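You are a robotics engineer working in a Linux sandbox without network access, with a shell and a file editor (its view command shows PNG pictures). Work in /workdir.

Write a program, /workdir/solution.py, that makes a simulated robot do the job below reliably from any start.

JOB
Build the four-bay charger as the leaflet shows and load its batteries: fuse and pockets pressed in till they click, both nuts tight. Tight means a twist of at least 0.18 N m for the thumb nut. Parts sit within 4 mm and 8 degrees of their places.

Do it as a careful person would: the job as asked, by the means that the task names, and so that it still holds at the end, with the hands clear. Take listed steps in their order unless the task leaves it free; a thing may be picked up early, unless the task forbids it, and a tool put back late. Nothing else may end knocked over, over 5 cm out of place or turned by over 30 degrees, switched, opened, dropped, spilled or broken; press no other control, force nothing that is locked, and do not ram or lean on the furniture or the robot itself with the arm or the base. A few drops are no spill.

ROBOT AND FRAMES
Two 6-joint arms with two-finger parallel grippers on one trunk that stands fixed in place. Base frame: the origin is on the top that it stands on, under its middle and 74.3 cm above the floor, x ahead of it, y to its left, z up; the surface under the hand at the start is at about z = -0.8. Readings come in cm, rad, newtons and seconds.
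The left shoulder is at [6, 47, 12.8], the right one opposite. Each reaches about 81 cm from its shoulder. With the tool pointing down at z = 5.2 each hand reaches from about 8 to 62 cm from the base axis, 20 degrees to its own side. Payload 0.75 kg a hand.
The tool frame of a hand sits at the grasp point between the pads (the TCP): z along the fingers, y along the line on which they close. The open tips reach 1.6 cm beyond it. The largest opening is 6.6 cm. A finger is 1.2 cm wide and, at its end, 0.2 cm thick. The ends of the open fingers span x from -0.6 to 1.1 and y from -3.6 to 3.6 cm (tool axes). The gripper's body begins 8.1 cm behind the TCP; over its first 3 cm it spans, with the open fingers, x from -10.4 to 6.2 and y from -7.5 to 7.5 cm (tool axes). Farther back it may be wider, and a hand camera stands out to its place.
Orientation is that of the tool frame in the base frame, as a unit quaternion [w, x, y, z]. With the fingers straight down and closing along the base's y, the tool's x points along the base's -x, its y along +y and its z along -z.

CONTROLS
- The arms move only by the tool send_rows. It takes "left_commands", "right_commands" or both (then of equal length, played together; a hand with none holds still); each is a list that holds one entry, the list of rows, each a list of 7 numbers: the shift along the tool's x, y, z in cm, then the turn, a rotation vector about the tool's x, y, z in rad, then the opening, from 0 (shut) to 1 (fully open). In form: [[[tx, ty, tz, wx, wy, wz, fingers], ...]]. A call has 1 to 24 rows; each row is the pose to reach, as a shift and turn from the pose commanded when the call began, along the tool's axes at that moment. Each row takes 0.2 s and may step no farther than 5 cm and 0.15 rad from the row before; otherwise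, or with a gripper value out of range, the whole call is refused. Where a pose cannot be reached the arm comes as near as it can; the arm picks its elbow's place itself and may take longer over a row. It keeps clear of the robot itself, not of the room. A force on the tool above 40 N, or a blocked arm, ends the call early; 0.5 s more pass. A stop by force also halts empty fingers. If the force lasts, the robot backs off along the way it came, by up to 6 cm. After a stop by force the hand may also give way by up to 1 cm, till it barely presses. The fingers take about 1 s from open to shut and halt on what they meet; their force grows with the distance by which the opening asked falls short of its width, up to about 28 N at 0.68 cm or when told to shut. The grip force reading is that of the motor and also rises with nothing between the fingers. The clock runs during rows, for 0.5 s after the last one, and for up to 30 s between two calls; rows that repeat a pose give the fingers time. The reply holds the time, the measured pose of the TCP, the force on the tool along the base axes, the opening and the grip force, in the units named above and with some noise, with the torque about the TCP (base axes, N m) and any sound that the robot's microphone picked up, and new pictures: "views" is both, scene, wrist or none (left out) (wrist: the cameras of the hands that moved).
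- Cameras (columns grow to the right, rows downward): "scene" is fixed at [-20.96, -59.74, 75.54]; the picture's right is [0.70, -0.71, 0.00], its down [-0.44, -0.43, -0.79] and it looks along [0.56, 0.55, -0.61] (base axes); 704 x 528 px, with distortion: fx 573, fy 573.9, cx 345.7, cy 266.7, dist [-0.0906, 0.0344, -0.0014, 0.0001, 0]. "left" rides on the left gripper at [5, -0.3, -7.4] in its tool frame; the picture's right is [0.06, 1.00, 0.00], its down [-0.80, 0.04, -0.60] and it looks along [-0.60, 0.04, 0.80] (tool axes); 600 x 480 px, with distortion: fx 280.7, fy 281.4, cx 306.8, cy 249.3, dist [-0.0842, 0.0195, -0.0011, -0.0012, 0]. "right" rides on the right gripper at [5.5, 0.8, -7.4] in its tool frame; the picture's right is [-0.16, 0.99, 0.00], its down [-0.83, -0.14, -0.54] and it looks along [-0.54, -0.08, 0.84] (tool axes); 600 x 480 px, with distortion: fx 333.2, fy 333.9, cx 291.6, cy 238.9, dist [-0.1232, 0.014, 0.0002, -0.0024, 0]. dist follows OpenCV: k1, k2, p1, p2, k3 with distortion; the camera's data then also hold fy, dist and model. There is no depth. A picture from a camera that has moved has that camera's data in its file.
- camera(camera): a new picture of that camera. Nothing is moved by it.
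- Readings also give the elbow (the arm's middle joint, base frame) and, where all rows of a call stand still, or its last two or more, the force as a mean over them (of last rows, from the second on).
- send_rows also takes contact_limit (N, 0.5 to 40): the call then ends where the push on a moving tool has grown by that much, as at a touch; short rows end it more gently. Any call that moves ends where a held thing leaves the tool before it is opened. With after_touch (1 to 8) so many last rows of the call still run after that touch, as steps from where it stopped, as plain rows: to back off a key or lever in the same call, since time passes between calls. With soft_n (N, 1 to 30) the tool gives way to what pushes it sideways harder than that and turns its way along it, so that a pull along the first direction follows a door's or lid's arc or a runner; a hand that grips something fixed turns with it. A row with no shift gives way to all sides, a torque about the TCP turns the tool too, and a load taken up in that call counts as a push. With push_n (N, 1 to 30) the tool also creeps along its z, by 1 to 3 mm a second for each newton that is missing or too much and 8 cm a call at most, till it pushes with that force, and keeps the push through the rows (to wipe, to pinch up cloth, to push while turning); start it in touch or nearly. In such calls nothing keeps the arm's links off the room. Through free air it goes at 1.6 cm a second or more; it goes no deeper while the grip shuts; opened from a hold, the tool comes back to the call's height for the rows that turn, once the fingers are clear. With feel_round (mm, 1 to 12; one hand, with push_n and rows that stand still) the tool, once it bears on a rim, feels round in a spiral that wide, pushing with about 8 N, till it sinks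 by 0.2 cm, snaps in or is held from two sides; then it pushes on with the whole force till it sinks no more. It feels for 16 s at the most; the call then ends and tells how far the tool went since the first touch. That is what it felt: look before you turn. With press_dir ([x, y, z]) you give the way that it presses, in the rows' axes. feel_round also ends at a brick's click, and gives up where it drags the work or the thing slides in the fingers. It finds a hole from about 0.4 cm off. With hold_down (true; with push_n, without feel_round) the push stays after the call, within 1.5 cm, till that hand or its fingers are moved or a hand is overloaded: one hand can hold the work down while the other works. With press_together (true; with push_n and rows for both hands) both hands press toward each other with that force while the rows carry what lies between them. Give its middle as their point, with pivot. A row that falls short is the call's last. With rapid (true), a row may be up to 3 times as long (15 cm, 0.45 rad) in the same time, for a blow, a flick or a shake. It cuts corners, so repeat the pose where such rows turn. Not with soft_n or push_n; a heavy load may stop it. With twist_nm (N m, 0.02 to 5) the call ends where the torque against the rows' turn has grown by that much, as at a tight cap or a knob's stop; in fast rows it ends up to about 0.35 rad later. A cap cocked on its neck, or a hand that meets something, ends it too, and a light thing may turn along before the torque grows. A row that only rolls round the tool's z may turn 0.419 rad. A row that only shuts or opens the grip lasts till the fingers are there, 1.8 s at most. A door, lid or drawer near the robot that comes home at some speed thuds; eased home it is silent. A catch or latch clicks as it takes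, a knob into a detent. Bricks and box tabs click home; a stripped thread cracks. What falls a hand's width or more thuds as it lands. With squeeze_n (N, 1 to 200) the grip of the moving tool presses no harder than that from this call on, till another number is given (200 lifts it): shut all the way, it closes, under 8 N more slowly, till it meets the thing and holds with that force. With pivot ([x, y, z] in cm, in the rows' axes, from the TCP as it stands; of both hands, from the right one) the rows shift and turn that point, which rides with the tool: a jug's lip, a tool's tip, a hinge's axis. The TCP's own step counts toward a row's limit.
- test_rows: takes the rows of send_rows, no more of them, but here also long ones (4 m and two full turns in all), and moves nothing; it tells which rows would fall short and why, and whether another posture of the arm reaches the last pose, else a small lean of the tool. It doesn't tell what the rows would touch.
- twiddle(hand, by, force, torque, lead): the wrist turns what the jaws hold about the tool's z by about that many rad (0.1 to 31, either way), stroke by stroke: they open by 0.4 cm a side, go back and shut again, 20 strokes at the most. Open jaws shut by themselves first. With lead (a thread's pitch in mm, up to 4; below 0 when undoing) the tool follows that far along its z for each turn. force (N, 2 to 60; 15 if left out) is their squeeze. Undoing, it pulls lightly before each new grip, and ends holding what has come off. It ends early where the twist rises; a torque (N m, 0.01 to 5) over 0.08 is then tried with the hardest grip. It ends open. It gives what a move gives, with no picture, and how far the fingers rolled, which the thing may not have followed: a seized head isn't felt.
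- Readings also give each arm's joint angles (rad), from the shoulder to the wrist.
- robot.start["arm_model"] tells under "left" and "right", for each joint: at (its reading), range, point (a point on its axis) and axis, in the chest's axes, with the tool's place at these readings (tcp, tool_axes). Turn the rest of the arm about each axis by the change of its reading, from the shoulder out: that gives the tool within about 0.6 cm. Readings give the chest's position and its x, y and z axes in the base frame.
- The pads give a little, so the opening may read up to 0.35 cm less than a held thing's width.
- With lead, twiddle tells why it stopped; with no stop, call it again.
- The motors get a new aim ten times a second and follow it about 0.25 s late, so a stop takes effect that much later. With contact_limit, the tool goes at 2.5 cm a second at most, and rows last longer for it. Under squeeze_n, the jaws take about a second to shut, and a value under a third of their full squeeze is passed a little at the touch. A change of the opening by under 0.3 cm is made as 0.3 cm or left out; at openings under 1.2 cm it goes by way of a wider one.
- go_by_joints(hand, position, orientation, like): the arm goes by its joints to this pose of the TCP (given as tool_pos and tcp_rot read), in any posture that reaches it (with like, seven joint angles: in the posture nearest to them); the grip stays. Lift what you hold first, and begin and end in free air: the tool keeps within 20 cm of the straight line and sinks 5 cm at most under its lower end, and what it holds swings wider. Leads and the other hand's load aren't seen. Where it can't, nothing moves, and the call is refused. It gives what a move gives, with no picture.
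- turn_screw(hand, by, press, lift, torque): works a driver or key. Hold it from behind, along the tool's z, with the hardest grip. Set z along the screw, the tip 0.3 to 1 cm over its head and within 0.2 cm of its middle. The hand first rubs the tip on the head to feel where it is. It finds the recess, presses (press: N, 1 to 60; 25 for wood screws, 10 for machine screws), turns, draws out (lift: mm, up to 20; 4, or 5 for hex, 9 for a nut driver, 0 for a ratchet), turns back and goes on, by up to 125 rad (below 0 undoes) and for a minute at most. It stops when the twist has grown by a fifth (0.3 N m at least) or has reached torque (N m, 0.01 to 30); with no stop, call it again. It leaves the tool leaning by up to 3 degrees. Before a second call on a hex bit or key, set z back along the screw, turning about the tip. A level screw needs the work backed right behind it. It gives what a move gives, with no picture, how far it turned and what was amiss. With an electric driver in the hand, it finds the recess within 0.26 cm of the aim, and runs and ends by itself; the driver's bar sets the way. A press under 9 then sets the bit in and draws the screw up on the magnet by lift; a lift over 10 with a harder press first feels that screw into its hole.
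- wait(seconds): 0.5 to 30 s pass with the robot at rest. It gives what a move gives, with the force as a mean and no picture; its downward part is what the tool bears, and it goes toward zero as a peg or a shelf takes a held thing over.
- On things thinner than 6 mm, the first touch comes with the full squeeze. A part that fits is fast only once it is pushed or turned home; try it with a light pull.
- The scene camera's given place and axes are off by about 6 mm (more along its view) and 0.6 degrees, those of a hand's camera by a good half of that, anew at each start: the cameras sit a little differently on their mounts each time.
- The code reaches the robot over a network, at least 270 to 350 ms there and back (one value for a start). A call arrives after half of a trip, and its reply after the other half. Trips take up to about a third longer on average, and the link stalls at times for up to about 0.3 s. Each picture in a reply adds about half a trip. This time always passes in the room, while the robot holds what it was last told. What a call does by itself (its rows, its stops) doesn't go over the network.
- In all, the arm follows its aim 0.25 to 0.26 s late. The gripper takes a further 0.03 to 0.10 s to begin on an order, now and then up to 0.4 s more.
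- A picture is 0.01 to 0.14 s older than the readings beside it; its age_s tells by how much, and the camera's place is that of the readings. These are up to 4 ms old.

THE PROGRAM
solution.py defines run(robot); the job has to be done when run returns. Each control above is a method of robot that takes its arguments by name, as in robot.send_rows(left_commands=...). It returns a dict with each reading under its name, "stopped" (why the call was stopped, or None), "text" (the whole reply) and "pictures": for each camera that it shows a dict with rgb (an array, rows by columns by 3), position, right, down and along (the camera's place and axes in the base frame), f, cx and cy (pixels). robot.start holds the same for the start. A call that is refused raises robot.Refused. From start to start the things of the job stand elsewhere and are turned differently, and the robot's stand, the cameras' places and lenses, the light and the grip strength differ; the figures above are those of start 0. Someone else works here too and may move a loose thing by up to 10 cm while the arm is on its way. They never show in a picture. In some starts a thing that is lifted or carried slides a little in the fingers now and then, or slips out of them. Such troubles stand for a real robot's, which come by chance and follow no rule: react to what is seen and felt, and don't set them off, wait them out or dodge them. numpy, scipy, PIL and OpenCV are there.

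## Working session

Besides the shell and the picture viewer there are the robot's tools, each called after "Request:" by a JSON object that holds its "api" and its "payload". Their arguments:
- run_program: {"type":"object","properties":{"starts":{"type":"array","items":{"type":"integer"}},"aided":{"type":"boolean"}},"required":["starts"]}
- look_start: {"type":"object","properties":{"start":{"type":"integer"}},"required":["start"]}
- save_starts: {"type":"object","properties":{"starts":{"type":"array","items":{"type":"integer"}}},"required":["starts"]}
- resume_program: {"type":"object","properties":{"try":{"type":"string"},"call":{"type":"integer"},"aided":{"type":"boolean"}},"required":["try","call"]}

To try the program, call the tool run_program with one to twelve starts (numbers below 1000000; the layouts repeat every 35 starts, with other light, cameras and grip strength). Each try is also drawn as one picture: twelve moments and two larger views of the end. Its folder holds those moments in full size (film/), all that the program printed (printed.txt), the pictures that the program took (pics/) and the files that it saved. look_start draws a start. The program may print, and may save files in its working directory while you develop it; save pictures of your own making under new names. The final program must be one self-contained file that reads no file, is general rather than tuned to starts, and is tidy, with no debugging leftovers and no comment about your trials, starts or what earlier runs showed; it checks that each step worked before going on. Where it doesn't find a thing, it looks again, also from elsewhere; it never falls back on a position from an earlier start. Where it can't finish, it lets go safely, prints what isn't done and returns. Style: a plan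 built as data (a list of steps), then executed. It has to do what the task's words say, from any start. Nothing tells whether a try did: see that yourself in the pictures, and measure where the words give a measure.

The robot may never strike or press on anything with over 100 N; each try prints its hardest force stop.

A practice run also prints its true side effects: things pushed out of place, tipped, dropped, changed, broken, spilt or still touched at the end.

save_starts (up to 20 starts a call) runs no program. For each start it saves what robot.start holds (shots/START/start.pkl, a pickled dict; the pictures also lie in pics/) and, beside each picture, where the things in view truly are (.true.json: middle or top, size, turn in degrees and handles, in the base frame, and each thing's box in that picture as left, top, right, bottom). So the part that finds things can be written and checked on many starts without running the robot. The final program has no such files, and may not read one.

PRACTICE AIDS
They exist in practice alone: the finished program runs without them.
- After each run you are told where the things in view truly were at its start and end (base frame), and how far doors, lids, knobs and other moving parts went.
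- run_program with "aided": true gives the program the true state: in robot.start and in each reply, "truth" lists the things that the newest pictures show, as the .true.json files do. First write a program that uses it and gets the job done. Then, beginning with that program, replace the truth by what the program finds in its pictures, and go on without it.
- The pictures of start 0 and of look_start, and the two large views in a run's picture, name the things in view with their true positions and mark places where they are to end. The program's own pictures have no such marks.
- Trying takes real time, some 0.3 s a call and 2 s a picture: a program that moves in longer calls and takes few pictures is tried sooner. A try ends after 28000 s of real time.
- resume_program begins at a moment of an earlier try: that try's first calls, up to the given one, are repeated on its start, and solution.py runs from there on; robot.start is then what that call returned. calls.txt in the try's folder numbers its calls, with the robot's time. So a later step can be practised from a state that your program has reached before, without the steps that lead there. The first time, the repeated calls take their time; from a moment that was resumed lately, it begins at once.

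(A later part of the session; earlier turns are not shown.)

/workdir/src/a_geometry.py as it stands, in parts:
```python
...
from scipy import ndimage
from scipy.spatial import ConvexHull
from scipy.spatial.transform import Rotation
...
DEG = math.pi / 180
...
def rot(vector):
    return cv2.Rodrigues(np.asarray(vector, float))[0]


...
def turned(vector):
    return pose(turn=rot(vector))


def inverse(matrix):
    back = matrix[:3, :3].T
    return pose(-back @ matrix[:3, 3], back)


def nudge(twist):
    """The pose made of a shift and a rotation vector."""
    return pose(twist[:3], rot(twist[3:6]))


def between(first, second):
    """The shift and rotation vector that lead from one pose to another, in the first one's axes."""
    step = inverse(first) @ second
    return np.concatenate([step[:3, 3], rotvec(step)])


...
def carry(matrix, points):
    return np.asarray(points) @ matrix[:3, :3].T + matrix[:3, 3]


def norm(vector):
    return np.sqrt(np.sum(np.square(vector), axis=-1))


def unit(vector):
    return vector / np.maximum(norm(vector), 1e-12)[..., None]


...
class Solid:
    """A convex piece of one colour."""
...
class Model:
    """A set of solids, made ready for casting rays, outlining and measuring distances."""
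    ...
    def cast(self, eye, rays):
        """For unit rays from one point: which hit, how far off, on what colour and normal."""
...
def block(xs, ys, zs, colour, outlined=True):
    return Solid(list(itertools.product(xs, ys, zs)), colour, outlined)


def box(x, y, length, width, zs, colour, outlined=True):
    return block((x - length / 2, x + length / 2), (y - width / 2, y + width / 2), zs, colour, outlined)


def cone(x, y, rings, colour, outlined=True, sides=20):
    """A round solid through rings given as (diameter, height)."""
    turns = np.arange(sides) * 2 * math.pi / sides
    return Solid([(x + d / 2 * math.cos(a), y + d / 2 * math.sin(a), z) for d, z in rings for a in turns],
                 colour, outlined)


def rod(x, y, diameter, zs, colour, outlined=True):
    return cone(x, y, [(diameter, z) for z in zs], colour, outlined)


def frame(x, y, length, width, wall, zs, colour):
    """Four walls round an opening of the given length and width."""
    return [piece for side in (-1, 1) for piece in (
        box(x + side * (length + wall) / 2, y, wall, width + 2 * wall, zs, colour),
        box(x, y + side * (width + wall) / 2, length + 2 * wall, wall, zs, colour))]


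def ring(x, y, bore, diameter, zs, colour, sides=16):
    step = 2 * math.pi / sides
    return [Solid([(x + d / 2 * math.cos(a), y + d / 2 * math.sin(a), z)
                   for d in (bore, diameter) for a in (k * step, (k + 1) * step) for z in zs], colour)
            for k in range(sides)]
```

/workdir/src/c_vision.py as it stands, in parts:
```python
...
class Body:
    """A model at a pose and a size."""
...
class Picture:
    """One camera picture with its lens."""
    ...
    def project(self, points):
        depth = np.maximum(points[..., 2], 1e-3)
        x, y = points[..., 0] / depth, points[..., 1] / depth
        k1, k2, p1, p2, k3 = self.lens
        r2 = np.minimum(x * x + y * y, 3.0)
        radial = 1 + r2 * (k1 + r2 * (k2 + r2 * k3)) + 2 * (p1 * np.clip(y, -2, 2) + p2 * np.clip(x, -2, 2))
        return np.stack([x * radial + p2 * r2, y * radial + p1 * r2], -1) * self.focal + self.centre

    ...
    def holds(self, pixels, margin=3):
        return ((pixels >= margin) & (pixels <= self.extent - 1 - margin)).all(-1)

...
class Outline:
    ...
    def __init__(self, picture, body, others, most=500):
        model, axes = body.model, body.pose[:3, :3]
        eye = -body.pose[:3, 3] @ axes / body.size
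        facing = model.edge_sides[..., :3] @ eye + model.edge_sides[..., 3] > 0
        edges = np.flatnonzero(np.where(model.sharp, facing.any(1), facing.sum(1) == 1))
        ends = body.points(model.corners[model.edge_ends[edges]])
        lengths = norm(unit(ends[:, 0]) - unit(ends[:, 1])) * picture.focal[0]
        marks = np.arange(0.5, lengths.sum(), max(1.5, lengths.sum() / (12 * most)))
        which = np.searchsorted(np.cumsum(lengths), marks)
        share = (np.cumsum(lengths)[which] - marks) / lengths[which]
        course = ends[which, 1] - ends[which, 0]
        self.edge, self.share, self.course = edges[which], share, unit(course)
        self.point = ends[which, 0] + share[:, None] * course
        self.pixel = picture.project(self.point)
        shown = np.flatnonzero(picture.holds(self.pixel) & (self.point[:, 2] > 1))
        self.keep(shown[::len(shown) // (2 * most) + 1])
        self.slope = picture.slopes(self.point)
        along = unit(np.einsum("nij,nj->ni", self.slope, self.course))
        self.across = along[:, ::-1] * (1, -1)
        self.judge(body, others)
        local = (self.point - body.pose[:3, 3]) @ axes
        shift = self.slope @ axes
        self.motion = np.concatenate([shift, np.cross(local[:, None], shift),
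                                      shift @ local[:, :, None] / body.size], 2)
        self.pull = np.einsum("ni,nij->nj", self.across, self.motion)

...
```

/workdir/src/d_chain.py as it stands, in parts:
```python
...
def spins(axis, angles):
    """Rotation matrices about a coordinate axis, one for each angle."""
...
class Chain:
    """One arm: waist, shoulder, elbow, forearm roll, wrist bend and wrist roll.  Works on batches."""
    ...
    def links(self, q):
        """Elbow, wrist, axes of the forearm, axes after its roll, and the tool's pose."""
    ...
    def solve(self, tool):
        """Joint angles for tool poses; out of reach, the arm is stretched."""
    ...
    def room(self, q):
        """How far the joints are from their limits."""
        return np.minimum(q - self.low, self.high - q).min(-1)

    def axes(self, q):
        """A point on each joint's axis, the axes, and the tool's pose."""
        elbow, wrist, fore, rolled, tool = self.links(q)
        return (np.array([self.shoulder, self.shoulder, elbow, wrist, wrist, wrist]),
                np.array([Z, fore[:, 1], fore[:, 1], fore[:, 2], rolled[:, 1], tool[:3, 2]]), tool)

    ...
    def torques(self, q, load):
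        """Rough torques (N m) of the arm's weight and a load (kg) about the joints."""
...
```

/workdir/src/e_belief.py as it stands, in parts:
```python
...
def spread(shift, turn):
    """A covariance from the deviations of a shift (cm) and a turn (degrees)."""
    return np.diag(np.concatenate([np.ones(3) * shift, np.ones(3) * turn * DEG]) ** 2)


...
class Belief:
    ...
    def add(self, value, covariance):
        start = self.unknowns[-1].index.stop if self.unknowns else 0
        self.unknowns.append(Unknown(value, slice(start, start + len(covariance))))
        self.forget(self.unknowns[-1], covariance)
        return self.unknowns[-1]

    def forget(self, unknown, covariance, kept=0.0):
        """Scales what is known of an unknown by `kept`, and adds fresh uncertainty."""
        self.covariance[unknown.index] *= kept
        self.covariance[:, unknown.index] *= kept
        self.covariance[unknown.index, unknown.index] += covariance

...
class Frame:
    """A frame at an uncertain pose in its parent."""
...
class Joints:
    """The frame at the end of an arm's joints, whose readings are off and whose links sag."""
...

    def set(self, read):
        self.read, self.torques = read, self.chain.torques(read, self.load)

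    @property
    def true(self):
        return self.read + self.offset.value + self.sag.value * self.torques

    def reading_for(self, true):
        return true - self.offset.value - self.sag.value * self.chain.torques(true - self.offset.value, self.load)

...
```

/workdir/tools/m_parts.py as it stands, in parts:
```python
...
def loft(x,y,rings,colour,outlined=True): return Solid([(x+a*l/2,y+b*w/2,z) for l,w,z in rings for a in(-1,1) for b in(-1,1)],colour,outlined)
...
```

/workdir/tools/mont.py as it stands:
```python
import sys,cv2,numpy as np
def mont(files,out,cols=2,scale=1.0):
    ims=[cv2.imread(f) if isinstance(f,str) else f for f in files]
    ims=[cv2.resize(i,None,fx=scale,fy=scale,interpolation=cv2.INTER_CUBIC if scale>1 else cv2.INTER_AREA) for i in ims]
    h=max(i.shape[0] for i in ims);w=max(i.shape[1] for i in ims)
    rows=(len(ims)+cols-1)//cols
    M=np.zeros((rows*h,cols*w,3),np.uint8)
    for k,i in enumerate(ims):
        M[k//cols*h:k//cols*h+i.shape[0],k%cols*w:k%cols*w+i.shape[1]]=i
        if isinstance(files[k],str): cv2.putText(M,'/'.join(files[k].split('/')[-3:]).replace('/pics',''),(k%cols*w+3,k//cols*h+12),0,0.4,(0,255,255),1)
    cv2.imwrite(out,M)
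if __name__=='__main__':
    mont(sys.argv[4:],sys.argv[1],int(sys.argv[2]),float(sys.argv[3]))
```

View /workdir/tmp/a.png

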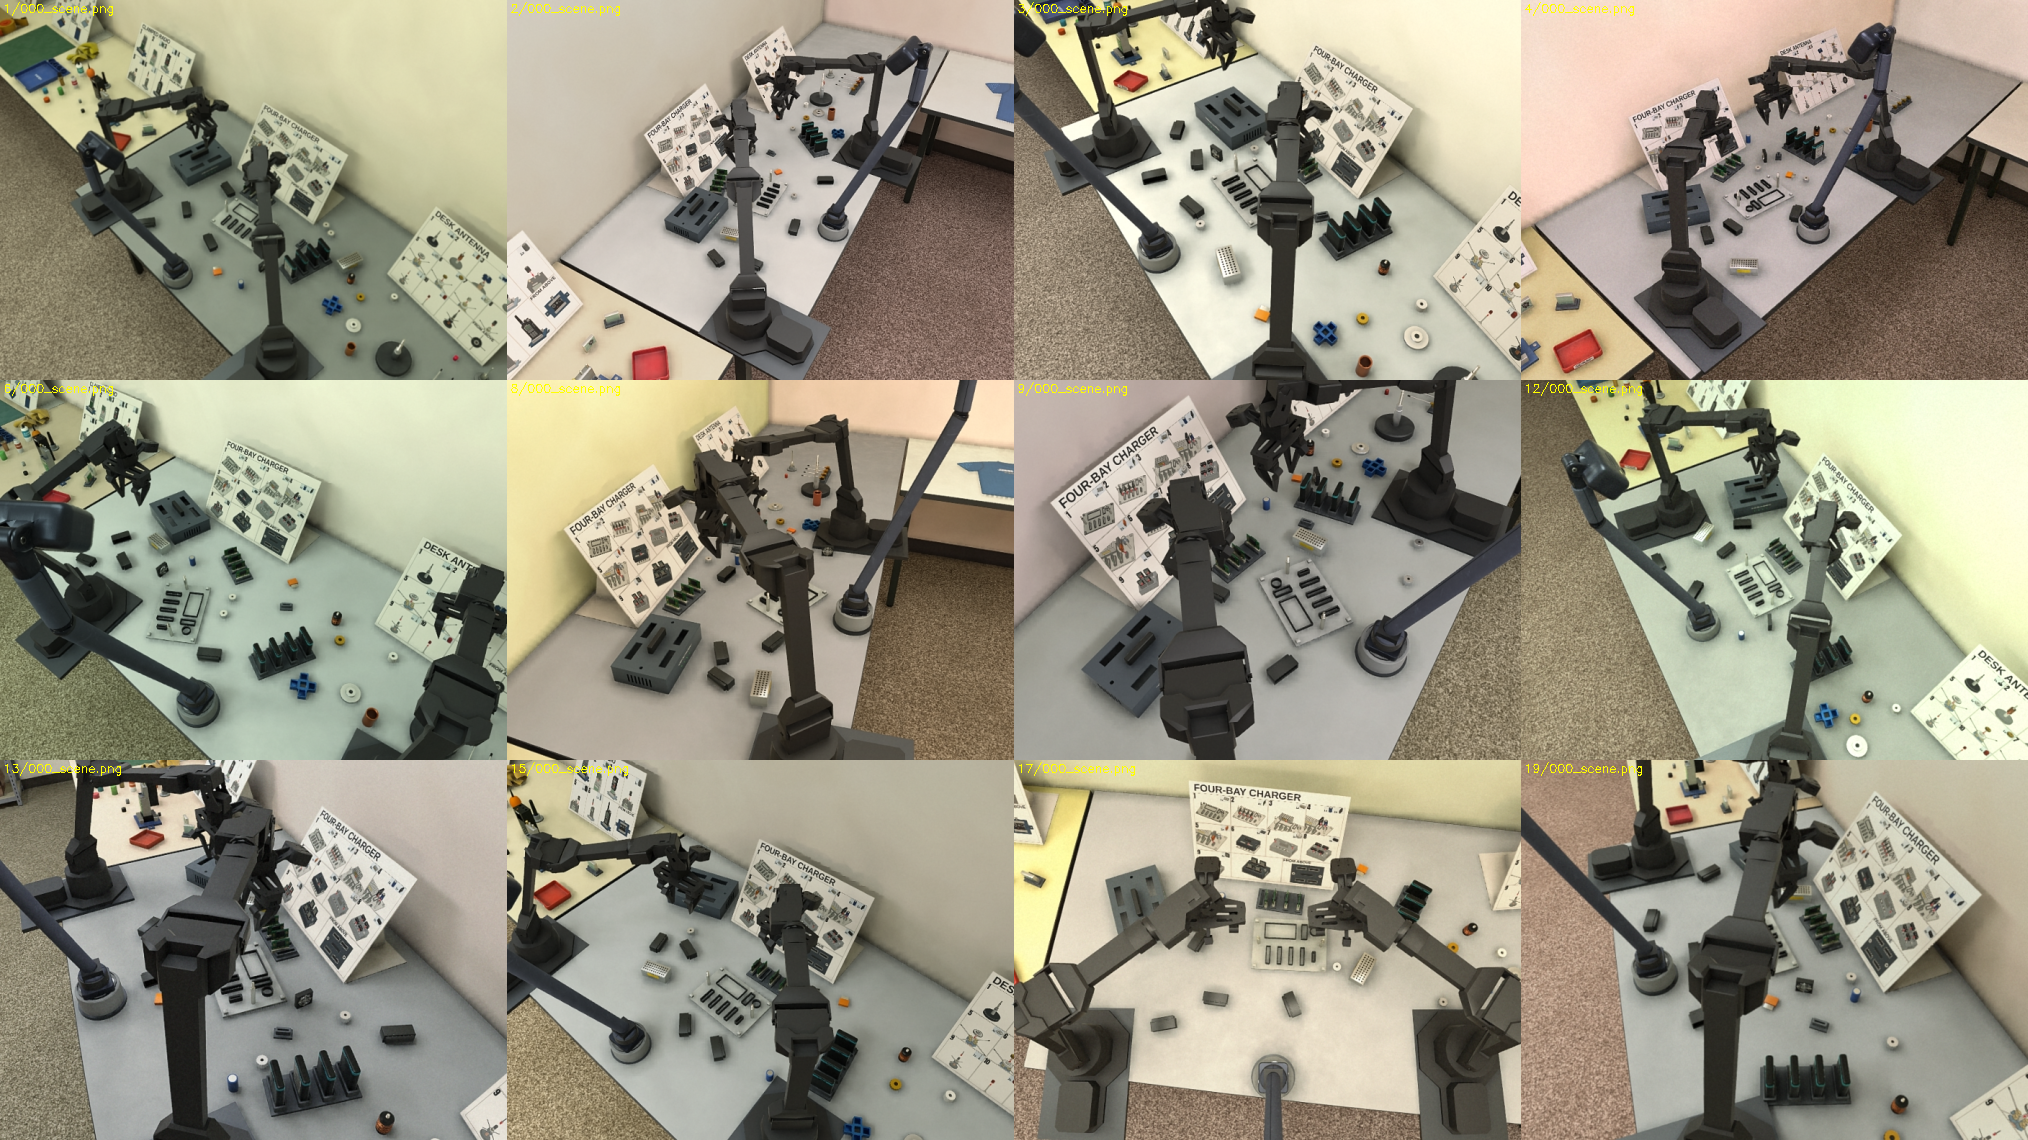

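```bash
cd /workdir && python - <<'EOF'
s=open('src/a_geometry.py').read()
s=s.replace('''def frame(x, y,''','''def loft(rings, colour, rounding=0.0):
    """A solid through rectangles given as (length, width, height), with rounded corners."""
    turns = np.linspace(0, math.pi / 2, 3 if rounding else 1)
    return Solid([(a * (length / 2 + rounding * (math.cos(t) - 1)), b * (width / 2 + rounding * (math.sin(t) - 1)), z)
                  for length, width, z in rings for a in (-1, 1) for b in (-1, 1) for t in turns], colour)


def frame(x, y,''')
open('src/a_geometry.py','w').write(s)
EOF
cat > src/b_models.py <<'EOF'
TABLE, METAL, BLACK, SLATE, GREY = (165, 165, 165), (170, 170, 162), (38, 38, 38), (75, 84, 92), (70, 72, 78)
GREEN, IVORY, ORANGE, BLUE = (35, 95, 45), (185, 180, 155), (235, 130, 30), (45, 80, 145)
TEAL, YELLOW, WHITE, LABEL = (40, 140, 135), (190, 160, 50), (215, 215, 215), (115, 115, 110)

PLATE, RACK_FLOOR, COVER_TOP, POCKET_FOOT, POCKET_FLOOR = 0.4, 0.6, 5.3, 0.8, 1.0
CARD_SEATS = [(-6.0 + 3.2 * k, -3.5) for k in range(4)]
FUSE_SEAT, SUPPLY_SEAT, FAN_SEAT, CAPACITOR_SEAT = (6.8, -3.5), (-2.8, 3.7), (4.0, 3.7), (6.9, 4.0)
STUDS = [(-8.8, 0.0), (8.8, 0.0)]
POSTS = list(itertools.product((-9.6, 9.6), (-6.6, 6.6)))
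BAYS = list(itertools.product((-4.1, 4.1), (4.7, -4.7)))


def chassis_solids():
    solids = [box(0, 0, 21, 15, (0, PLATE), METAL)]
    for seat in CARD_SEATS:
        solids += frame(*seat, 0.85, 4.74, 0.2, (PLATE, PLATE + 0.97), BLACK)
    solids += frame(*FUSE_SEAT, 0.42, 2.26, 0.35, (PLATE, PLATE + 1.17), BLACK)
    solids.append(box(*FUSE_SEAT, 0.5, 2.3, (PLATE, PLATE + 0.02), BLACK, False))
    solids += frame(*SUPPLY_SEAT, 8.56, 4.16, 0.2, (PLATE, PLATE + 0.76), BLACK)
    solids += frame(*FAN_SEAT, 1.35, 4.15, 0.2, (PLATE, PLATE + 0.96), BLACK)
    solids += ring(*CAPACITOR_SEAT, 2.18, 2.69, (PLATE, PLATE + 0.89), BLACK)
    for stud in STUDS:
        solids += [rod(*stud, 1.0, (PLATE, 5.4), METAL), cone(*stud, [(0.48, 5.4), (0.48, 7.1), (0.3, 7.4)], METAL)]
    return solids + [box(*post, 1.0, 1.0, (PLATE, PLATE + 0.68), METAL) for post in POSTS]


def chassis_bulk():
    """Boxes as (x, y, length, width, bottom, top)."""
    return ([(0, 0, 21, 15, 0, PLATE), (*FUSE_SEAT, 1.15, 3.0, 0, 1.6), (*SUPPLY_SEAT, 9.0, 4.6, 0, 1.2),
             (*FAN_SEAT, 1.8, 4.6, 0, 1.4), (*CAPACITOR_SEAT, 2.6, 2.6, 0, 1.3)]
            + [(*seat, 1.25, 5.15, 0, 1.4) for seat in CARD_SEATS] + [(*post, 1, 1, 0, 1.6) for post in POSTS]
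            + [(*stud, side, side, 0, top) for stud in STUDS for side, top in ((0.9, 5.4), (0.5, 7.4))])


def cover_solids():
    top = (COVER_TOP - 0.03, COVER_TOP)
    solids = frame(0, 0, 20.4, 14.4, 0.3, (0, COVER_TOP), SLATE)
    solids += [block((-10.5, 10.5), ys, top, SLATE) for ys in ((-7.5, -5.63), (-3.77, 3.77), (5.63, 7.5))]
    solids += [block(xs, (-7.5, 7.5), top, SLATE) for xs in ((-10.5, -7.15), (-1.05, 1.05), (7.15, 10.5))]
    solids += [rod(*stud, 0.84, (COVER_TOP - 0.02, COVER_TOP + 0.005), BLACK) for stud in STUDS]
    return solids + [loft([(7.82, 1.23, COVER_TOP), (7.82, 1.23, 7.54), (7.5, 0.9, 7.7)], BLACK),
                     box(0, 0, 20.4, 14.4, (0, 0.01), SLATE, False)]


def card_solids():
    return [box(0, 0, 0.7, 4.6, (0, 1.15), IVORY), box(0, 0, 0.16, 4.6, (1.15, 4.0), GREEN),
            box(0, 0, 0.8, 2.2, (2.07, 3.8), BLACK)]


def supply_solids():
    holes = [box(0.7 * i, 0.8 * j - 1.2, 0.34, 0.34, (3.3, 3.405), BLACK) for i in range(-5, 6) for j in range(4)]
    return [box(0, 0, 8.4, 4.0, (0, 3.4), METAL), box(0, 0, 4.0, 4.01, (1.1, 2.6), YELLOW)] + holes


def fan_solids():
    return [box(0, 0, 1.2, 4.0, (0, 4.0), BLACK)]


def capacitor_solids():
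    return [rod(0, 0, 2.0, (0, 3.44), BLUE), rod(0, 0, 1.55, (3.0, 3.5), WHITE)]


def fuse_solids():
    return [box(0, 0, 0.36, 2.2, (0, 1.18), METAL), box(0, 0, 0.84, 2.9, (1.18, 3.38), ORANGE)]


def nut_solids():
    return [rod(0, 0, 2.33, (0.35, 1.6), WHITE), rod(0, 0, 1.5, (0, 0.35), WHITE, False),
            rod(0, 0, 0.63, (-0.005, 1.605), BLACK)]


def pocket_solids():
    return ([loft([(5.62, 1.34, 0), (6.02, 1.74, 0.2), (6.02, 1.74, 0.82)], BLACK),
             box(0, 0, 6.74, 2.27, (0.82, POCKET_FLOOR), BLACK, False)]
            + frame(0, 0, 6.12, 1.65, 0.31, (0.82, 3.43), BLACK))


def pack_solids():
    return [loft([(5.9, 1.46, 0), (5.9, 1.46, 7.15), (5.4, 0.96, 7.4)], BLACK, 0.44),
            loft([(5.95, 1.5, 6.46), (5.95, 1.5, 6.95)], TEAL, 0.44),
            block((-2.06, 2.06), (-0.74, 0), (1.8, 6.2), LABEL)]


def rack_solids(length, width, pitch, slot, wall, height, slots=4):
    return [box(0, 0, length, width, (0, RACK_FLOOR), GREY)] + [
        piece for k in range(slots)
        for piece in frame(pitch * (k - (slots - 1) / 2), 0, *slot, wall, (RACK_FLOOR, height), GREY)]


def half_turns(*axes):
    return [np.eye(4)] + [turned(math.pi * axis) for axis in axes]


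class Kind:
    """A sort of thing: its looks, the boxes that bound it, and the turns that leave it the same."""

    def __init__(self, name, solids, bulk=None, twins=2, mass=0.02):
        self.name, self.model, self.mass = name, Model(solids), mass
        extent = self.model.high - self.model.low
        x, y, length, width, bottom, top = np.array(bulk or [(0, 0, *extent[:2], 0, extent[2])], float).T
        self.middles = np.stack([x, y, (bottom + top) / 2], 1)
        self.halves = np.stack([length, width, top - bottom], 1) / 2
        self.round = twins > 4
        self.twins = [turned(Z * 2 * math.pi * k / twins) for k in range(twins)]
        steps = [np.linspace(-1, 1, int(min(side / 0.8, 7)) + 2) for side in extent]
        grid = np.array(list(itertools.product(*steps)))
        self.shell = self.model.middle + grid[np.abs(grid).max(1) == 1] * extent / 2


CHASSIS = Kind("chassis", chassis_solids(), chassis_bulk(), twins=1)
COVER = Kind("cover", cover_solids(), [(0, 0, 21, 15, 0, COVER_TOP), (0, 0, 7.8, 1.2, 0, 7.7)], twins=1, mass=0.2)
CARD = Kind("card", card_solids(), [(0, 0, 0.7, 4.6, 0, 1.2), (0, 0, 0.4, 4.6, 0, 4), (0, 0, 0.8, 2.2, 0, 3.8)])
SUPPLY = Kind("power supply", supply_solids(), mass=0.1)
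FAN = Kind("fan", fan_solids())
CAPACITOR = Kind("capacitor", capacitor_solids(), twins=12)
FUSE = Kind("fuse", fuse_solids(), [(0, 0, 0.4, 2.2, 0, 1.2), (0, 0, 0.9, 2.9, 1.2, 3.4)])
NUT = Kind("nut", nut_solids(), twins=12)
POCKET = Kind("pocket", pocket_solids())
PACK = Kind("pack", pack_solids(), twins=1, mass=0.08)
CARD_RACK = Kind("card rack", rack_solids(13.6, 6.32, 3.6, (0.7, 4.6), 0.45, 1.6))
PACK_RACK = Kind("pack rack", rack_solids(17.43, 7.69, 4.6, (1.72, 6.16), 0.35, 2.2))
HOLDER = Kind("fuse holder", rack_solids(2.4, 3.9, 0, (0.5, 2.3), 0.4, 1.6, slots=1))

FULL_OPENING = 6.6
FINGER_TIP = 1.65
FINGER_OUTLINE = [(-0.21, 0, FINGER_TIP), (0.78, 0, FINGER_TIP), (-0.21, 0.16, FINGER_TIP), (0.78, 0.16, FINGER_TIP),
                  (3.0, 0.6, -5), (-2.6, 0.67, -5), (2.2, 3.1, -5), (-2.6, 3.1, -5), (-2.6, 0.8, -8), (-2.6, 3, -8)]
FINGERS = {side: Model([Solid(np.array(FINGER_OUTLINE) * (1, side, 1), BLACK, False)]) for side in (-1, 1)}


def finger_balls():
    """Balls (x, y, z, radius) that fill the finger on the tool's +y side when the grip is shut."""
    balls = []
    for back in (0.1, 0.5, 1.0, 1.7, 2.6, 3.7, 5.1, 6.7, 8.4):
        radius = min(0.08 + 0.175 * back, 1.25)
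        first, last = max(-0.21 - 0.36 * back, -2.4), min(0.78 + 0.29 * back, 2.9)
        balls += [(x, 0.1 * back + radius, FINGER_TIP - back, radius)
                  for x in np.linspace(first + 0.7 * radius, last - 0.7 * radius, 3)]
    return np.array(balls)


FINGER_BALLS = finger_balls()
PALM_BALLS = np.array([(0, y, -8.7, 2.2) for y in (-5.7, -2.9, 0, 2.9, 5.7)]
                      + [(-1.5, 0, -11.2, 3.3), (-5.5, 0, -11.5, 2.6), (-8.2, -1, -11.9, 2.8), (-8.2, 1, -11.9, 2.8),
                         (3.3, 0, -9.0, 1.8)])
# The robot's own feet as boxes (x, y, length, width, bottom, top): about a shoulder, and about the trunk.
ARM_FOOT = [(-5.0, 0, 31, 21, -1, 1.0), (0, 0, 14, 14, 0, 9), (0, 0, 10, 10, 0, 15), (-12, 0, 14, 11, 0, 6)]
TRUNK = [(0, 0, 10, 7, -1, 4), (0, 0, 7, 10, -1, 4), (-1, 0, 8, 7, 0, 13), (-8, 0, 14, 6, 0, 30), (-20, 0, 26, 14, 0, 90)]


EOF
cat > src/f_clutter.py <<'EOF'
# --------------------------------------------------------------------------
# Keeping clear of things
# --------------------------------------------------------------------------

def boxes_at(where, middles, halves, rounding=0.0):
    """Rows of (middle, half sides, rounding, axes) for boxes given in the frame `where`."""
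    count = len(middles)
    return np.hstack([carry(where, middles), np.broadcast_to(halves, (count, 3)),
                      np.broadcast_to(rounding, count)[:, None], np.tile(where[:3, :3].ravel(), (count, 1))])


def upright_boxes(where, bulk):
    x, y, length, width, bottom, top = np.array(bulk, float).reshape(-1, 6).T
    return boxes_at(where, np.stack([x, y, (bottom + top) / 2], 1), np.stack([length, width, top - bottom], 1) / 2)


def ball_boxes(balls):
    return boxes_at(np.eye(4), balls[:, :3], 0.0, balls[:, 3])


def placed_balls(where, balls):
    """Balls given in a frame, for one pose of that frame or for many."""
    middles = balls[:, :3] @ np.swapaxes(where[..., :3, :3], -1, -2) + where[..., None, :3, 3]
    return np.concatenate([middles, np.broadcast_to(balls[:, 3:], (*middles.shape[:-1], 1))], -1)


def ball_gaps(first, second):
    """The least distance between two sets of balls."""
    one, other = first[..., :3], second[..., :3]
    squares = ((one ** 2).sum(-1)[..., :, None] + (other ** 2).sum(-1)[..., None, :]
               - 2 * one @ np.swapaxes(other, -1, -2))
    return (np.sqrt(np.abs(squares)) - first[..., :, None, 3] - second[..., None, :, 3]).min((-1, -2))


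class Clutter:
    """Rounded boxes over a level floor."""

    FAR = 3.0

    def __init__(self, boxes, floor):
        self.boxes, self.floor = np.concatenate(boxes).astype(np.float32), floor
        self.axes = self.boxes[:, 7:].reshape(-1, 3, 3)
        reach = (np.abs(self.axes) @ self.boxes[:, 3:6, None])[..., 0] + self.boxes[:, 6:7] + self.FAR
        self.lows, self.highs = self.boxes[:, :3] - reach, self.boxes[:, :3] + reach

    def gaps(self, balls):
        """Each ball's distance from the nearest surface, up to FAR."""
        flat = balls.reshape(-1, 4).astype(np.float32)
        gaps = np.minimum(flat[:, 2] - flat[:, 3] - self.floor, self.FAR).astype(np.float32)
        for first in range(0, len(flat), 20000):
            points, radii = flat[first:first + 20000, :3], flat[first:first + 20000, 3:]
            near = np.ones((len(points), len(self.boxes)), bool)
            for axis in range(3):
                near &= points[:, axis, None] + radii > self.lows[:, axis]
                near &= points[:, axis, None] - radii < self.highs[:, axis]
            ball, which = np.nonzero(near)
            boxes = self.boxes[which, :7]
            beyond = np.abs(np.einsum("ni,nij->nj", points[ball] - boxes[:, :3], self.axes[which])) - boxes[:, 3:6]
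            distance = norm(np.maximum(beyond, 0)) + np.minimum(beyond.max(1), 0)
            np.minimum.at(gaps, first + ball, distance - boxes[:, 6] - radii[ball, 0])
        return gaps.reshape(balls.shape[:-1])


EOF
cat > src/g_arm.py <<'EOF'
# --------------------------------------------------------------------------
# Moving an arm
# --------------------------------------------------------------------------

class Trouble(Exception):
    """Something did not go as planned."""


LEVERS = np.array([50, 50, 35, 22, 22, 12])


def stride(first, second):
    """About how far (cm) the hand goes between two sets of joint angles."""
    return norm((second - first) * LEVERS)


@dataclass
class View:
    """A hand camera's picture and how its arm stood."""
    picture: Picture
    arm: "Arm"
    angles: np.ndarray
    width: float
    load: float

    @property
    def pose(self):
        joints = self.arm.joints
        return joints.chain.tool(joints.true_for(self.angles, self.load)) @ self.arm.camera.local.value

    @property
    def fingers(self):
        return self.arm.fingers_seen(self.width)


class Arm:
    GIVE = np.array([0.0, 2.8, 2.5, 8.0, 8.0, 0.0]) * 1e-3    # rad by which a motor yields to 1 N m
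    LEAD = np.array([2.0, 9.0, 4.0, 2.5, 2.5, 2.0]) * 1e-3    # rad by which an aim must lead to beat friction
    WOBBLE = spread(0.04, 0.08)                               # what the model of the arm leaves unexplained
    BERTH = 2.0                                               # cm kept from everything on the way

    def __init__(self, rig, side):
        start, belief = rig.robot.start, rig.belief
        self.rig, self.side = rig, side
        self.chain = Chain(start["arm_model"][side], np.array(start["chest position"]))
        self.joints = Joints(belief, self.chain)
        self.tool = Frame(belief, self.joints, np.eye(4), self.WOBBLE)
        self.held = None
        self.read(start)
        self.lens = Picture(start["pictures"][side])
        self.mount = inverse(self.chain.tool(self.joints.read)) @ self.lens.read_pose
        self.camera = Frame(belief, self.tool, self.mount, spread((0.35, 0.35, 0.7), 0.4))
        self.opening = self.width
        self.guess_aim()

    # ---- readings

    def read(self, reply):
        angles = np.array(reply[f"{self.side}_joint angles"])[Chain.MOVING] * self.chain.signs
        moved = stride(angles, self.joints.read)
        if moved > 0:
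            kept = 0.8 * math.exp(-moved / 15)
            self.tool.local.value = nudge(kept * between(np.eye(4), self.tool.local.value))
            self.rig.belief.forget(self.tool.local, (1 - kept ** 2) * self.WOBBLE, kept)
        self.joints.set(angles, self.held.kind.mass if self.held else 0.0)
        self.width = reply[f"{self.side}_grip_width"]
        self.force = np.array(reply[f"{self.side}_ft_force"])

    def guess_aim(self):
        """After a call that stopped or steered by itself, the motors' aim is only known roughly."""
        self.aim, self.aim_known = self.aim_for(self.joints.true), False

    def aim_for(self, true):
        """The joint angles to ask for, so that the arm comes to rest at `true`."""
        return self.joints.reading_for(true) - self.GIVE * self.chain.torques(true, self.joints.load)

    def angles_for(self, tool):
        return self.chain.solve(tool @ inverse(self.tool.local.value))

    # ---- shape

    def fingers_seen(self, width):
        """The fingers, in the camera's frame."""
        return [Body(model, inverse(self.camera.local.value) @ pose(side * width / 2 * Y))
                for side, model in FINGERS.items()]

    def hand_balls(self, width):
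        finger = FINGER_BALLS + (0, width / 2, 0, 0)
        return np.vstack([finger, finger * (1, -1, 1, 1), PALM_BALLS, [*carry(self.mount, -Z), 1.9]])

    def limb_balls(self, angles):
        """Balls along the upper arm (4), the forearm (7) and the wrist (2)."""
        elbow, wrist, _, _, tool = self.chain.links(angles)
        shoulder = np.broadcast_to(self.chain.shoulder, elbow.shape)
        middles = np.concatenate([np.linspace(shoulder, elbow, 7, axis=-2)[..., 3:, :],
                                  np.linspace(elbow, wrist, 9, axis=-2)[..., 1:, :],
                                  (wrist + 4.5 * tool[..., :3, 2])[..., None, :]], -2)
        radii = np.array([5.0] * 4 + [3.0] * 3 + [3.8] * 6)[:, None]
        return np.concatenate([middles, np.broadcast_to(radii, (*middles.shape[:-1], 1))], -1)

    def load_balls(self):
        """Points on what the hand holds, in the tool's frame."""
        if not self.held:
            return np.zeros((0, 4))
        return np.pad(carry(self.held.frame.local.value, self.held.kind.shell * self.rig.belief.size), ((0, 0), (0, 1)))

    def balls(self):
        return np.vstack([placed_balls(self.tool.pose, self.hand_balls(self.width)), self.limb_balls(self.joints.true)])

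    def gaps(self, angles, clutter, width=None, loaded=True):
        """For each set of joint angles, the arm's distance from the clutter and from itself."""
        hand = self.hand_balls(self.width if width is None else width)
        moved = placed_balls(self.chain.tool(angles), np.vstack([hand, self.load_balls()]) if loaded else hand)
        limbs = self.limb_balls(angles)
        own = ball_gaps(moved[..., 2 * len(FINGER_BALLS):len(hand), :], limbs[..., :10, :])
        return np.minimum(clutter.gaps(np.concatenate([moved, limbs], -2)).min(-1), own)

    # ---- motion

    def call(self, control, **arguments):
        return self.rig.call(control, **arguments)

    def play(self, aims, **options):
        """Sends joint angles as rows; returns the last reply."""
        for first in range(0, len(aims), 24):
            some, origin = aims[first:first + 24], self.chain.tool(self.aim)
            fingers = float(np.clip(self.opening / FULL_OPENING, 0, 1))
            rows = [[*between(origin, tool).tolist(), fingers] for tool in self.chain.tool(np.array(some))]
            reply = self.call("send_rows", **{f"{self.side}_commands": [rows]}, **options)
            self.aim = some[-1]
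            if reply["stopped"] or "push_n" in options:
                self.guess_aim()
                break
        return reply

    def rows_along(self, corners, pace):
        """Joint angles, one set for a row, from the present aim through the corners."""
        aims = [self.aim]
        for corner in corners:
            tools = self.chain.tool(np.linspace(aims[-1], corner, 9))
            steps = 8 * np.array([between(first, second) for first, second in zip(tools, tools[1:])])
            count = int(max(norm(steps[:, :3]).max() / pace, norm(steps[:, 3:]).max() / 0.135)) + 1
            aims += list(np.linspace(aims[-1], corner, count + 1)[1:]) + [corner]
        return aims[1:-1]

    def renew_aim(self):
        """Tells the arm a whole pose again, so that its aim is known."""
        self.aim = self.aim_for(self.joints.true)
        tool = self.chain.tool(self.aim)
        like = np.insert(self.aim * self.chain.signs, 2, 0.0)
        try:
            reply = self.call("go_by_joints", hand=self.side, position=tool[:3, 3].tolist(), like=like.tolist(),
                              orientation=np.roll(Rotation.from_matrix(tool[:3, :3]).as_quat(), 1).tolist())
            self.aim_known = not reply["stopped"]
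        except self.rig.robot.Refused:
            pass

    def route(self, goal, clutter):
        """Corners of a clear way to the goal, from a roadmap whose edges are checked when needed."""
        ends, random = np.array([self.joints.true, goal]), self.rig.random
        allowed = self.gaps(ends, clutter) - 0.15

        def clear(angles):
            needed = np.minimum(self.BERTH, (allowed + 0.08 * stride(angles[:, None], ends)).min(1))
            return self.gaps(angles, clutter) >= needed

        def passable(first, second):
            line = np.linspace(first, second, int(stride(first, second) / 1.5) + 3)
            return clear(line[1::4]).all() and clear(line).all()

        if passable(*ends):
            return [goal]
        for count, scatter in ((40, 1.0), (100, 6.0), (200, 14.0)):
            shares = np.clip(random.uniform(-0.4, 1.4, (count, 1)), 0, 1)
            tools = self.chain.tool(ends[0] + shares * (ends[1] - ends[0]))
            lifts = random.uniform(0.05, 1, (count, 1))
            tools[:, :3, 3] += lifts * (22 * Z + scatter * random.normal(size=(count, 3)))
            nodes = np.clip(self.chain.solve(tools), self.chain.low + 0.05, self.chain.high - 0.05)
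            nodes = np.vstack([ends, nodes[clear(nodes)]])
            lengths, checked = stride(nodes[:, None], nodes) + 3, set()
            for _ in range(150):
                before = dijkstra(lengths, indices=1, return_predecessors=True)[1]
                if before[0] < 0:
                    break
                way = [0]
                while way[-1] != 1:
                    way.append(before[way[-1]])
                for edge in zip(way, way[1:]):
                    if edge not in checked and not passable(*nodes[list(edge)]):
                        lengths[edge] = lengths[edge[::-1]] = 0
                        break
                    checked.add(edge)
                else:
                    return list(nodes[way[1:]])
        raise Trouble(f"the {self.side} arm finds no clear way")

    def travel(self, goal, clutter):
        """Goes round the clutter to the given joint angles."""
        for corner in self.route(goal, clutter):
            if not self.aim_known and self.gaps(self.joints.true, clutter) > 1.5:
                self.renew_aim()
            rows = self.rows_along([self.aim_for(corner)], 2.5 if self.held else 3.5)
            eased = rows[:-1] + [0.3 * ([self.aim] + rows)[-2] + 0.7 * rows[-1], rows[-1]]
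            reply = self.play(eased)
            if reply["stopped"] or stride(self.joints.true, corner) > 5:
                self.guess_aim()
                raise Trouble(f"the {self.side} arm was held up on its way ({reply['stopped']})")

    def glide(self, tool, pace=1.0, **options):
        """Moves the tool straight to a pose, leading each joint by what its friction takes."""
        here = self.tool.pose
        step = between(here, tool)
        count = int(max(norm(step[:3]) / pace, norm(step[3:]) / 0.08)) + 1
        course = self.angles_for(np.array([here @ nudge(step * k / count) for k in range(count + 1)]))
        course = np.clip(np.unwrap(course, axis=0), self.chain.low - 0.02, self.chain.high + 0.02)
        lead, aims = self.aim - self.aim_for(course[0]), []
        for before, angles in zip(course, course[1:]):
            way = np.sign(angles - before) * (np.abs(angles - course[0]) > 8e-4)
            lead = np.where(way * lead < np.abs(way) * self.LEAD, way * self.LEAD, lead)
            aims.append(self.aim_for(angles) + lead)
        return self.play(self.rows_along(aims[:1], 4.0) + aims[1:], **options)

    def set_opening(self, opening, **options):
        self.opening = opening
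        return self.play([self.aim] * 2, **options)

    def look(self):
        picture = Picture(self.call("camera", camera=self.side)["pictures"][self.side])
        return View(picture, self, self.joints.read, self.width, self.joints.load)


class Rig:
    """The robot's two arms and the filter that they share."""

    def __init__(self, robot):
        self.robot, self.belief, self.random = robot, Belief(), np.random.default_rng(0)
        self.arms = [Arm(self, side) for side in ("left", "right")]

    def call(self, control, **arguments):
        reply = getattr(self.robot, control)(**arguments)
        for arm in self.arms:
            if f"{arm.side}_joint angles" in reply:
                arm.read(reply)
        return reply

    def other(self, arm):
        return self.arms[arm is self.arms[0]]


EOF
python - <<'EOF'
s=open('/workdir/src/a_geometry.py').read()
s=s.replace("from scipy.spatial import ConvexHull","from scipy.sparse.csgraph import dijkstra\nfrom scipy.spatial import ConvexHull")
open('/workdir/src/a_geometry.py','w').write(s)
s=open('/workdir/src/e_belief.py').read()
s=s.replace('''    def set(self, read):
        self.read, self.torques = read, self.chain.torques(read, self.load)
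''','''    def set(self, read, load):
        self.read, self.load, self.torques = read, load, self.chain.torques(read, load)

    def true_for(self, read, load):
        return read + self.offset.value + self.sag.value * self.chain.torques(read, load)
''')
open('/workdir/src/e_belief.py','w').write(s)
EOF
cat > src/h_views.py <<'EOF'
# --------------------------------------------------------------------------
# Choosing where to look from
# --------------------------------------------------------------------------

def frames_along(directions, rolls):
    """Rotation matrices whose z axes are the given directions."""
    across = unit(np.cross(Y + 1e-6, directions))
    return np.stack([across, np.cross(directions, across), directions], -1) @ spins(2, rolls)


class Window:
    """The part of a hand camera's picture that its fingers leave free."""

    CELL = 6

    def __init__(self, arm, blockers):
        self.lens = arm.lens
        columns, rows = np.meshgrid(*(np.arange(self.CELL / 2, side, self.CELL) for side in self.lens.extent))
        self.rays = self.lens.rays(np.stack([columns, rows], -1))
        free = cast(blockers, self.rays.reshape(-1, 3))[3].reshape(rows.shape) < 0
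        self.room = ndimage.distance_transform_edt(np.pad(free, 1))[1:-1, 1:-1].astype(np.float32) * self.CELL

    def margins(self, points):
        """How many pixels inside the free part the points (in the camera's frame) appear."""
        pixels = self.lens.project(points)
        cells = np.clip(pixels // self.CELL, 0, np.array(self.room.shape[::-1]) - 1).astype(int)
        shown = self.lens.holds(pixels) & (points[..., 2] > 0.5 * norm(points))
        return self.room[cells[..., 1], cells[..., 0]] * shown


def viewpoints(arm, window, targets, distances, slant, clutter, count=1500):
    """Random joint angles, clear of the clutter, at which the camera has one of the targets in view."""
    random = arm.rig.random
    rays = random.choice(window.rays[window.room > 0.5 * window.room.max()], count)
    tilt, bearing = slant * np.sqrt(random.random(count)), random.uniform(0, 2 * math.pi, count)
    away = np.stack([np.sin(tilt) * np.cos(bearing), np.sin(tilt) * np.sin(bearing), np.cos(tilt)], 1)
    cameras = np.tile(np.eye(4), (count, 1, 1))
    cameras[:, :3, :3] = (frames_along(-away, random.uniform(0, 2 * math.pi, count))
                          @ np.swapaxes(frames_along(rays, np.zeros(count)), 1, 2))
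    cameras[:, :3, 3] = random.choice(targets, count) + away * random.uniform(*distances, (count, 1))
    angles = arm.chain.solve(cameras @ inverse(arm.camera.local.value))
    angles = angles[(arm.chain.room(angles) > 0.15) & (np.abs(angles[:, 3]) < 1.5)]
    return angles[arm.gaps(angles, clutter) > 2.5]


def in_cameras(arm, angles, points):
    """The camera's places at the joint angles, and the points in its frames there."""
    cameras = arm.chain.tool(angles) @ arm.camera.local.value
    return cameras[:, :3, 3], (points - cameras[:, None, :3, 3]) @ cameras[:, :3, :3]


def shortest_round(start, stops):
    """The stops in an order that keeps the way short."""
    way = [start, *stops]
    for _ in range(3):
        for first, last in itertools.combinations(range(1, len(way)), 2):
            other = way[:first] + way[first:last + 1][::-1] + way[last + 1:]
            way = min(way, other, key=lambda order: stride(np.array(order[:-1]), np.array(order[1:])).sum())
    return way[1:]


def covering_views(arm, window, points, distances, clutter, count):
    """Joint angles from which the points are seen from near by and from several sides."""
    angles = viewpoints(arm, window, points, distances, 40 * DEG, clutter, 2500)
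    eyes, seen = in_cameras(arm, angles, points)
    sides = unit(eyes[:, None] - points)
    worth = (window.margins(seen) > 20) * np.minimum(distances[0] * 1.2 / norm(seen), 1) ** 2 * sides[..., 2] ** 2
    novelty, covered, chosen = np.ones_like(worth), np.zeros(len(points)), []
    for _ in range(min(count, len(angles))):
        best = np.argmax((worth * novelty) @ 0.4 ** covered)
        covered += worth[best] * novelty[best]
        novelty = np.where(worth[best] > 0.3, np.minimum(novelty, norm(sides - sides[best]) / 0.5), novelty)
        chosen.append(angles[best])
    return shortest_round(arm.joints.true, chosen)


EOF
cat > tools/rec.py <<'EOF'
"""dev only: wraps the robot, records every call"""
import pickle,cv2,numpy as np,time
def pack(o):
    o=dict(o);P={}
    for k,p in o.get('pictures',{}).items():
        p=dict(p);p['rgb']=cv2.imencode('.png',np.ascontiguousarray(p['rgb']),[cv2.IMWRITE_PNG_COMPRESSION,1])[1];P[k]=p
    o['pictures']=P;return o
def unpack(o):
    o=dict(o);o['pictures']={k:dict(p,rgb=cv2.imdecode(p['rgb'],1)) for k,p in o.get('pictures',{}).items()};return o
class Rec:
    def __init__(s,r):
        s.r=r;s.start=r.start;s.Refused=r.Refused;s.f=open('rec.pkl','wb');s.n=0;s.last=r.start;s.put('start',{},r.start)
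    def put(s,n,a,o): pickle.dump((n,a,pack(o) if isinstance(o,dict) else o),s.f);s.f.flush()
    def __getattr__(s,n):
        def f(**a):
            try:o=getattr(s.r,n)(**a)
            except s.Refused as e: s.put(n,a,str(e));raise
            s.n+=1;s.last=o;s.put(n,a,o);return o
        return f
def load(path):
    f=open(path,'rb');L=[]
    try:
        while 1:L.append(pickle.load(f))
    except (EOFError,pickle.UnpicklingError):return L
EOF
cat > solution.py <<'EOF'
import os;os.environ['OMP_NUM_THREADS']='1'
import sys;sys.path.insert(0,'/workdir/tools')
from dev import *
from rec import Rec
def run(robot):
    rig=Rig(Rec(robot))
    fixed=[upright_boxes(np.eye(4),TRUNK+[(80,0,60,300,0,34),(90,0,50,300,0,200),(35,-90,70,56,0,24)])]+[upright_boxes(pose(a.chain.shoulder*(1,1,0)),ARM_FOOT) for a in rig.arms]
    def clutter(a): return Clutter(fixed+[ball_boxes(rig.other(a).balls())],10)
    def park(a):
        sg=np.sign(a.chain.shoulder[1]);a.travel(np.array([-.1*sg,-.5,1.8,0,1.5,0]),clutter(a))
    for a in rig.arms: park(a)
    T=[t for t in robot.start['truth'] if t['name']=='charger chassis'][0]
    for a in rig.arms:
        sg=np.sign(a.chain.shoulder[1]);t0=time.process_time()
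        pts=np.array([(x,y*sg,2) for x in range(0,66,4) for y in range(-6,62 if sg>0 else 54,4) if not(x<15 and y>37)],float)
        w=Window(a,a.fingers_seen(a.width))
        Q=covering_views(a,w,pts,(30,45),clutter(a),14);print('plan',time.process_time()-t0)
        for q in Q: a.travel(q,clutter(a));a.look()
        pts=carry(pose([*T['centre'][:2],0],rot(Z*T['yaw']*DEG)),CHASSIS.middles)
        for q in covering_views(a,w,pts,(22,40),clutter(a),5): a.travel(q,clutter(a));a.look()
        park(a)
    o=rig.call('camera',camera='scene');print(o.keys(),o['text'][:200],time.process_time())
EOF
cat > tools/fake.py <<'EOF'
"""kinematic stand-in for the robot: catches coding errors before a real try"""
from dev import *
class Fake:
    class Refused(Exception):pass
    def __init__(s,n):
        s.start=pickle.load(open(f'/workdir/shots/{n}/start.pkl','rb'));s.o=dict(s.start,stopped=None,text='')
        s.start['truth']=json.load(open(glob.glob(f'/workdir/shots/{n}/pics/*scene.true.json')[0]))['things']
        s.ch={k:Chain(s.start['arm_model'][k],np.array([0,0,12.8])) for k in('left','right')}
        s.T={k:c.tool(np.array(s.o[k+'_joint angles'])[Chain.MOVING]*c.signs) for k,c in s.ch.items()};s.rows=0;s.calls=0
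    def set(s,k,T):
        s.T[k]=T;s.o[k+'_joint angles']=np.insert(s.ch[k].solve(T)*s.ch[k].signs,2,0);s.calls+=1;return dict(s.o,pictures={})
    def go_by_joints(s,hand,position,orientation,like=None): return s.set(hand,pose(position,Rotation.from_quat(np.roll(orientation,-1)).as_matrix()))
    def send_rows(s,**a):
        k='left' if 'left_commands' in a else 'right';R=a[k+'_commands'][0];P=[np.eye(4)]+[nudge(np.array(r)) for r in R];s.rows+=len(R)
        for p,q in zip(P,P[1:]):
            d=between(p,q);assert norm(d[:3])<5 and norm(d[3:])<.15,d
        s.o[k+'_grip_width']=R[-1][6]*6.6
        return s.set(k,s.T[k]@P[-1])
    def camera(s,camera): return dict(s.o)
if __name__=='__main__':
    import runpy;os.chdir('/workdir/tmp');f=Fake(int(sys.argv[1]));runpy.run_path('/workdir/solution.py')['run'](f);print(f.calls,f.rows)
EOF
OMP_NUM_THREADS=1 python tools/fake.py 2
```

```text
plan 0.11059837299999997
plan 0.08120682199999996
dict_keys(['stopped', 'text', 'time', 'left_tool_pos', 'left_tcp_rot', 'left_ft_force', 'left_wrist_torque', 'left_grip_width', 'left_grasp_force', 'left_joint angles', 'left_elbow', 'right_tool_pos', 'right_tcp_rot', 'right_ft_force', 'right_wrist_torque', 'right_grip_width', 'right_grasp_force', 'right_joint angles', 'right_elbow', 'chest position', 'chest axes', 'pictures', 'arm_model'])  3.073968229
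54 618
```

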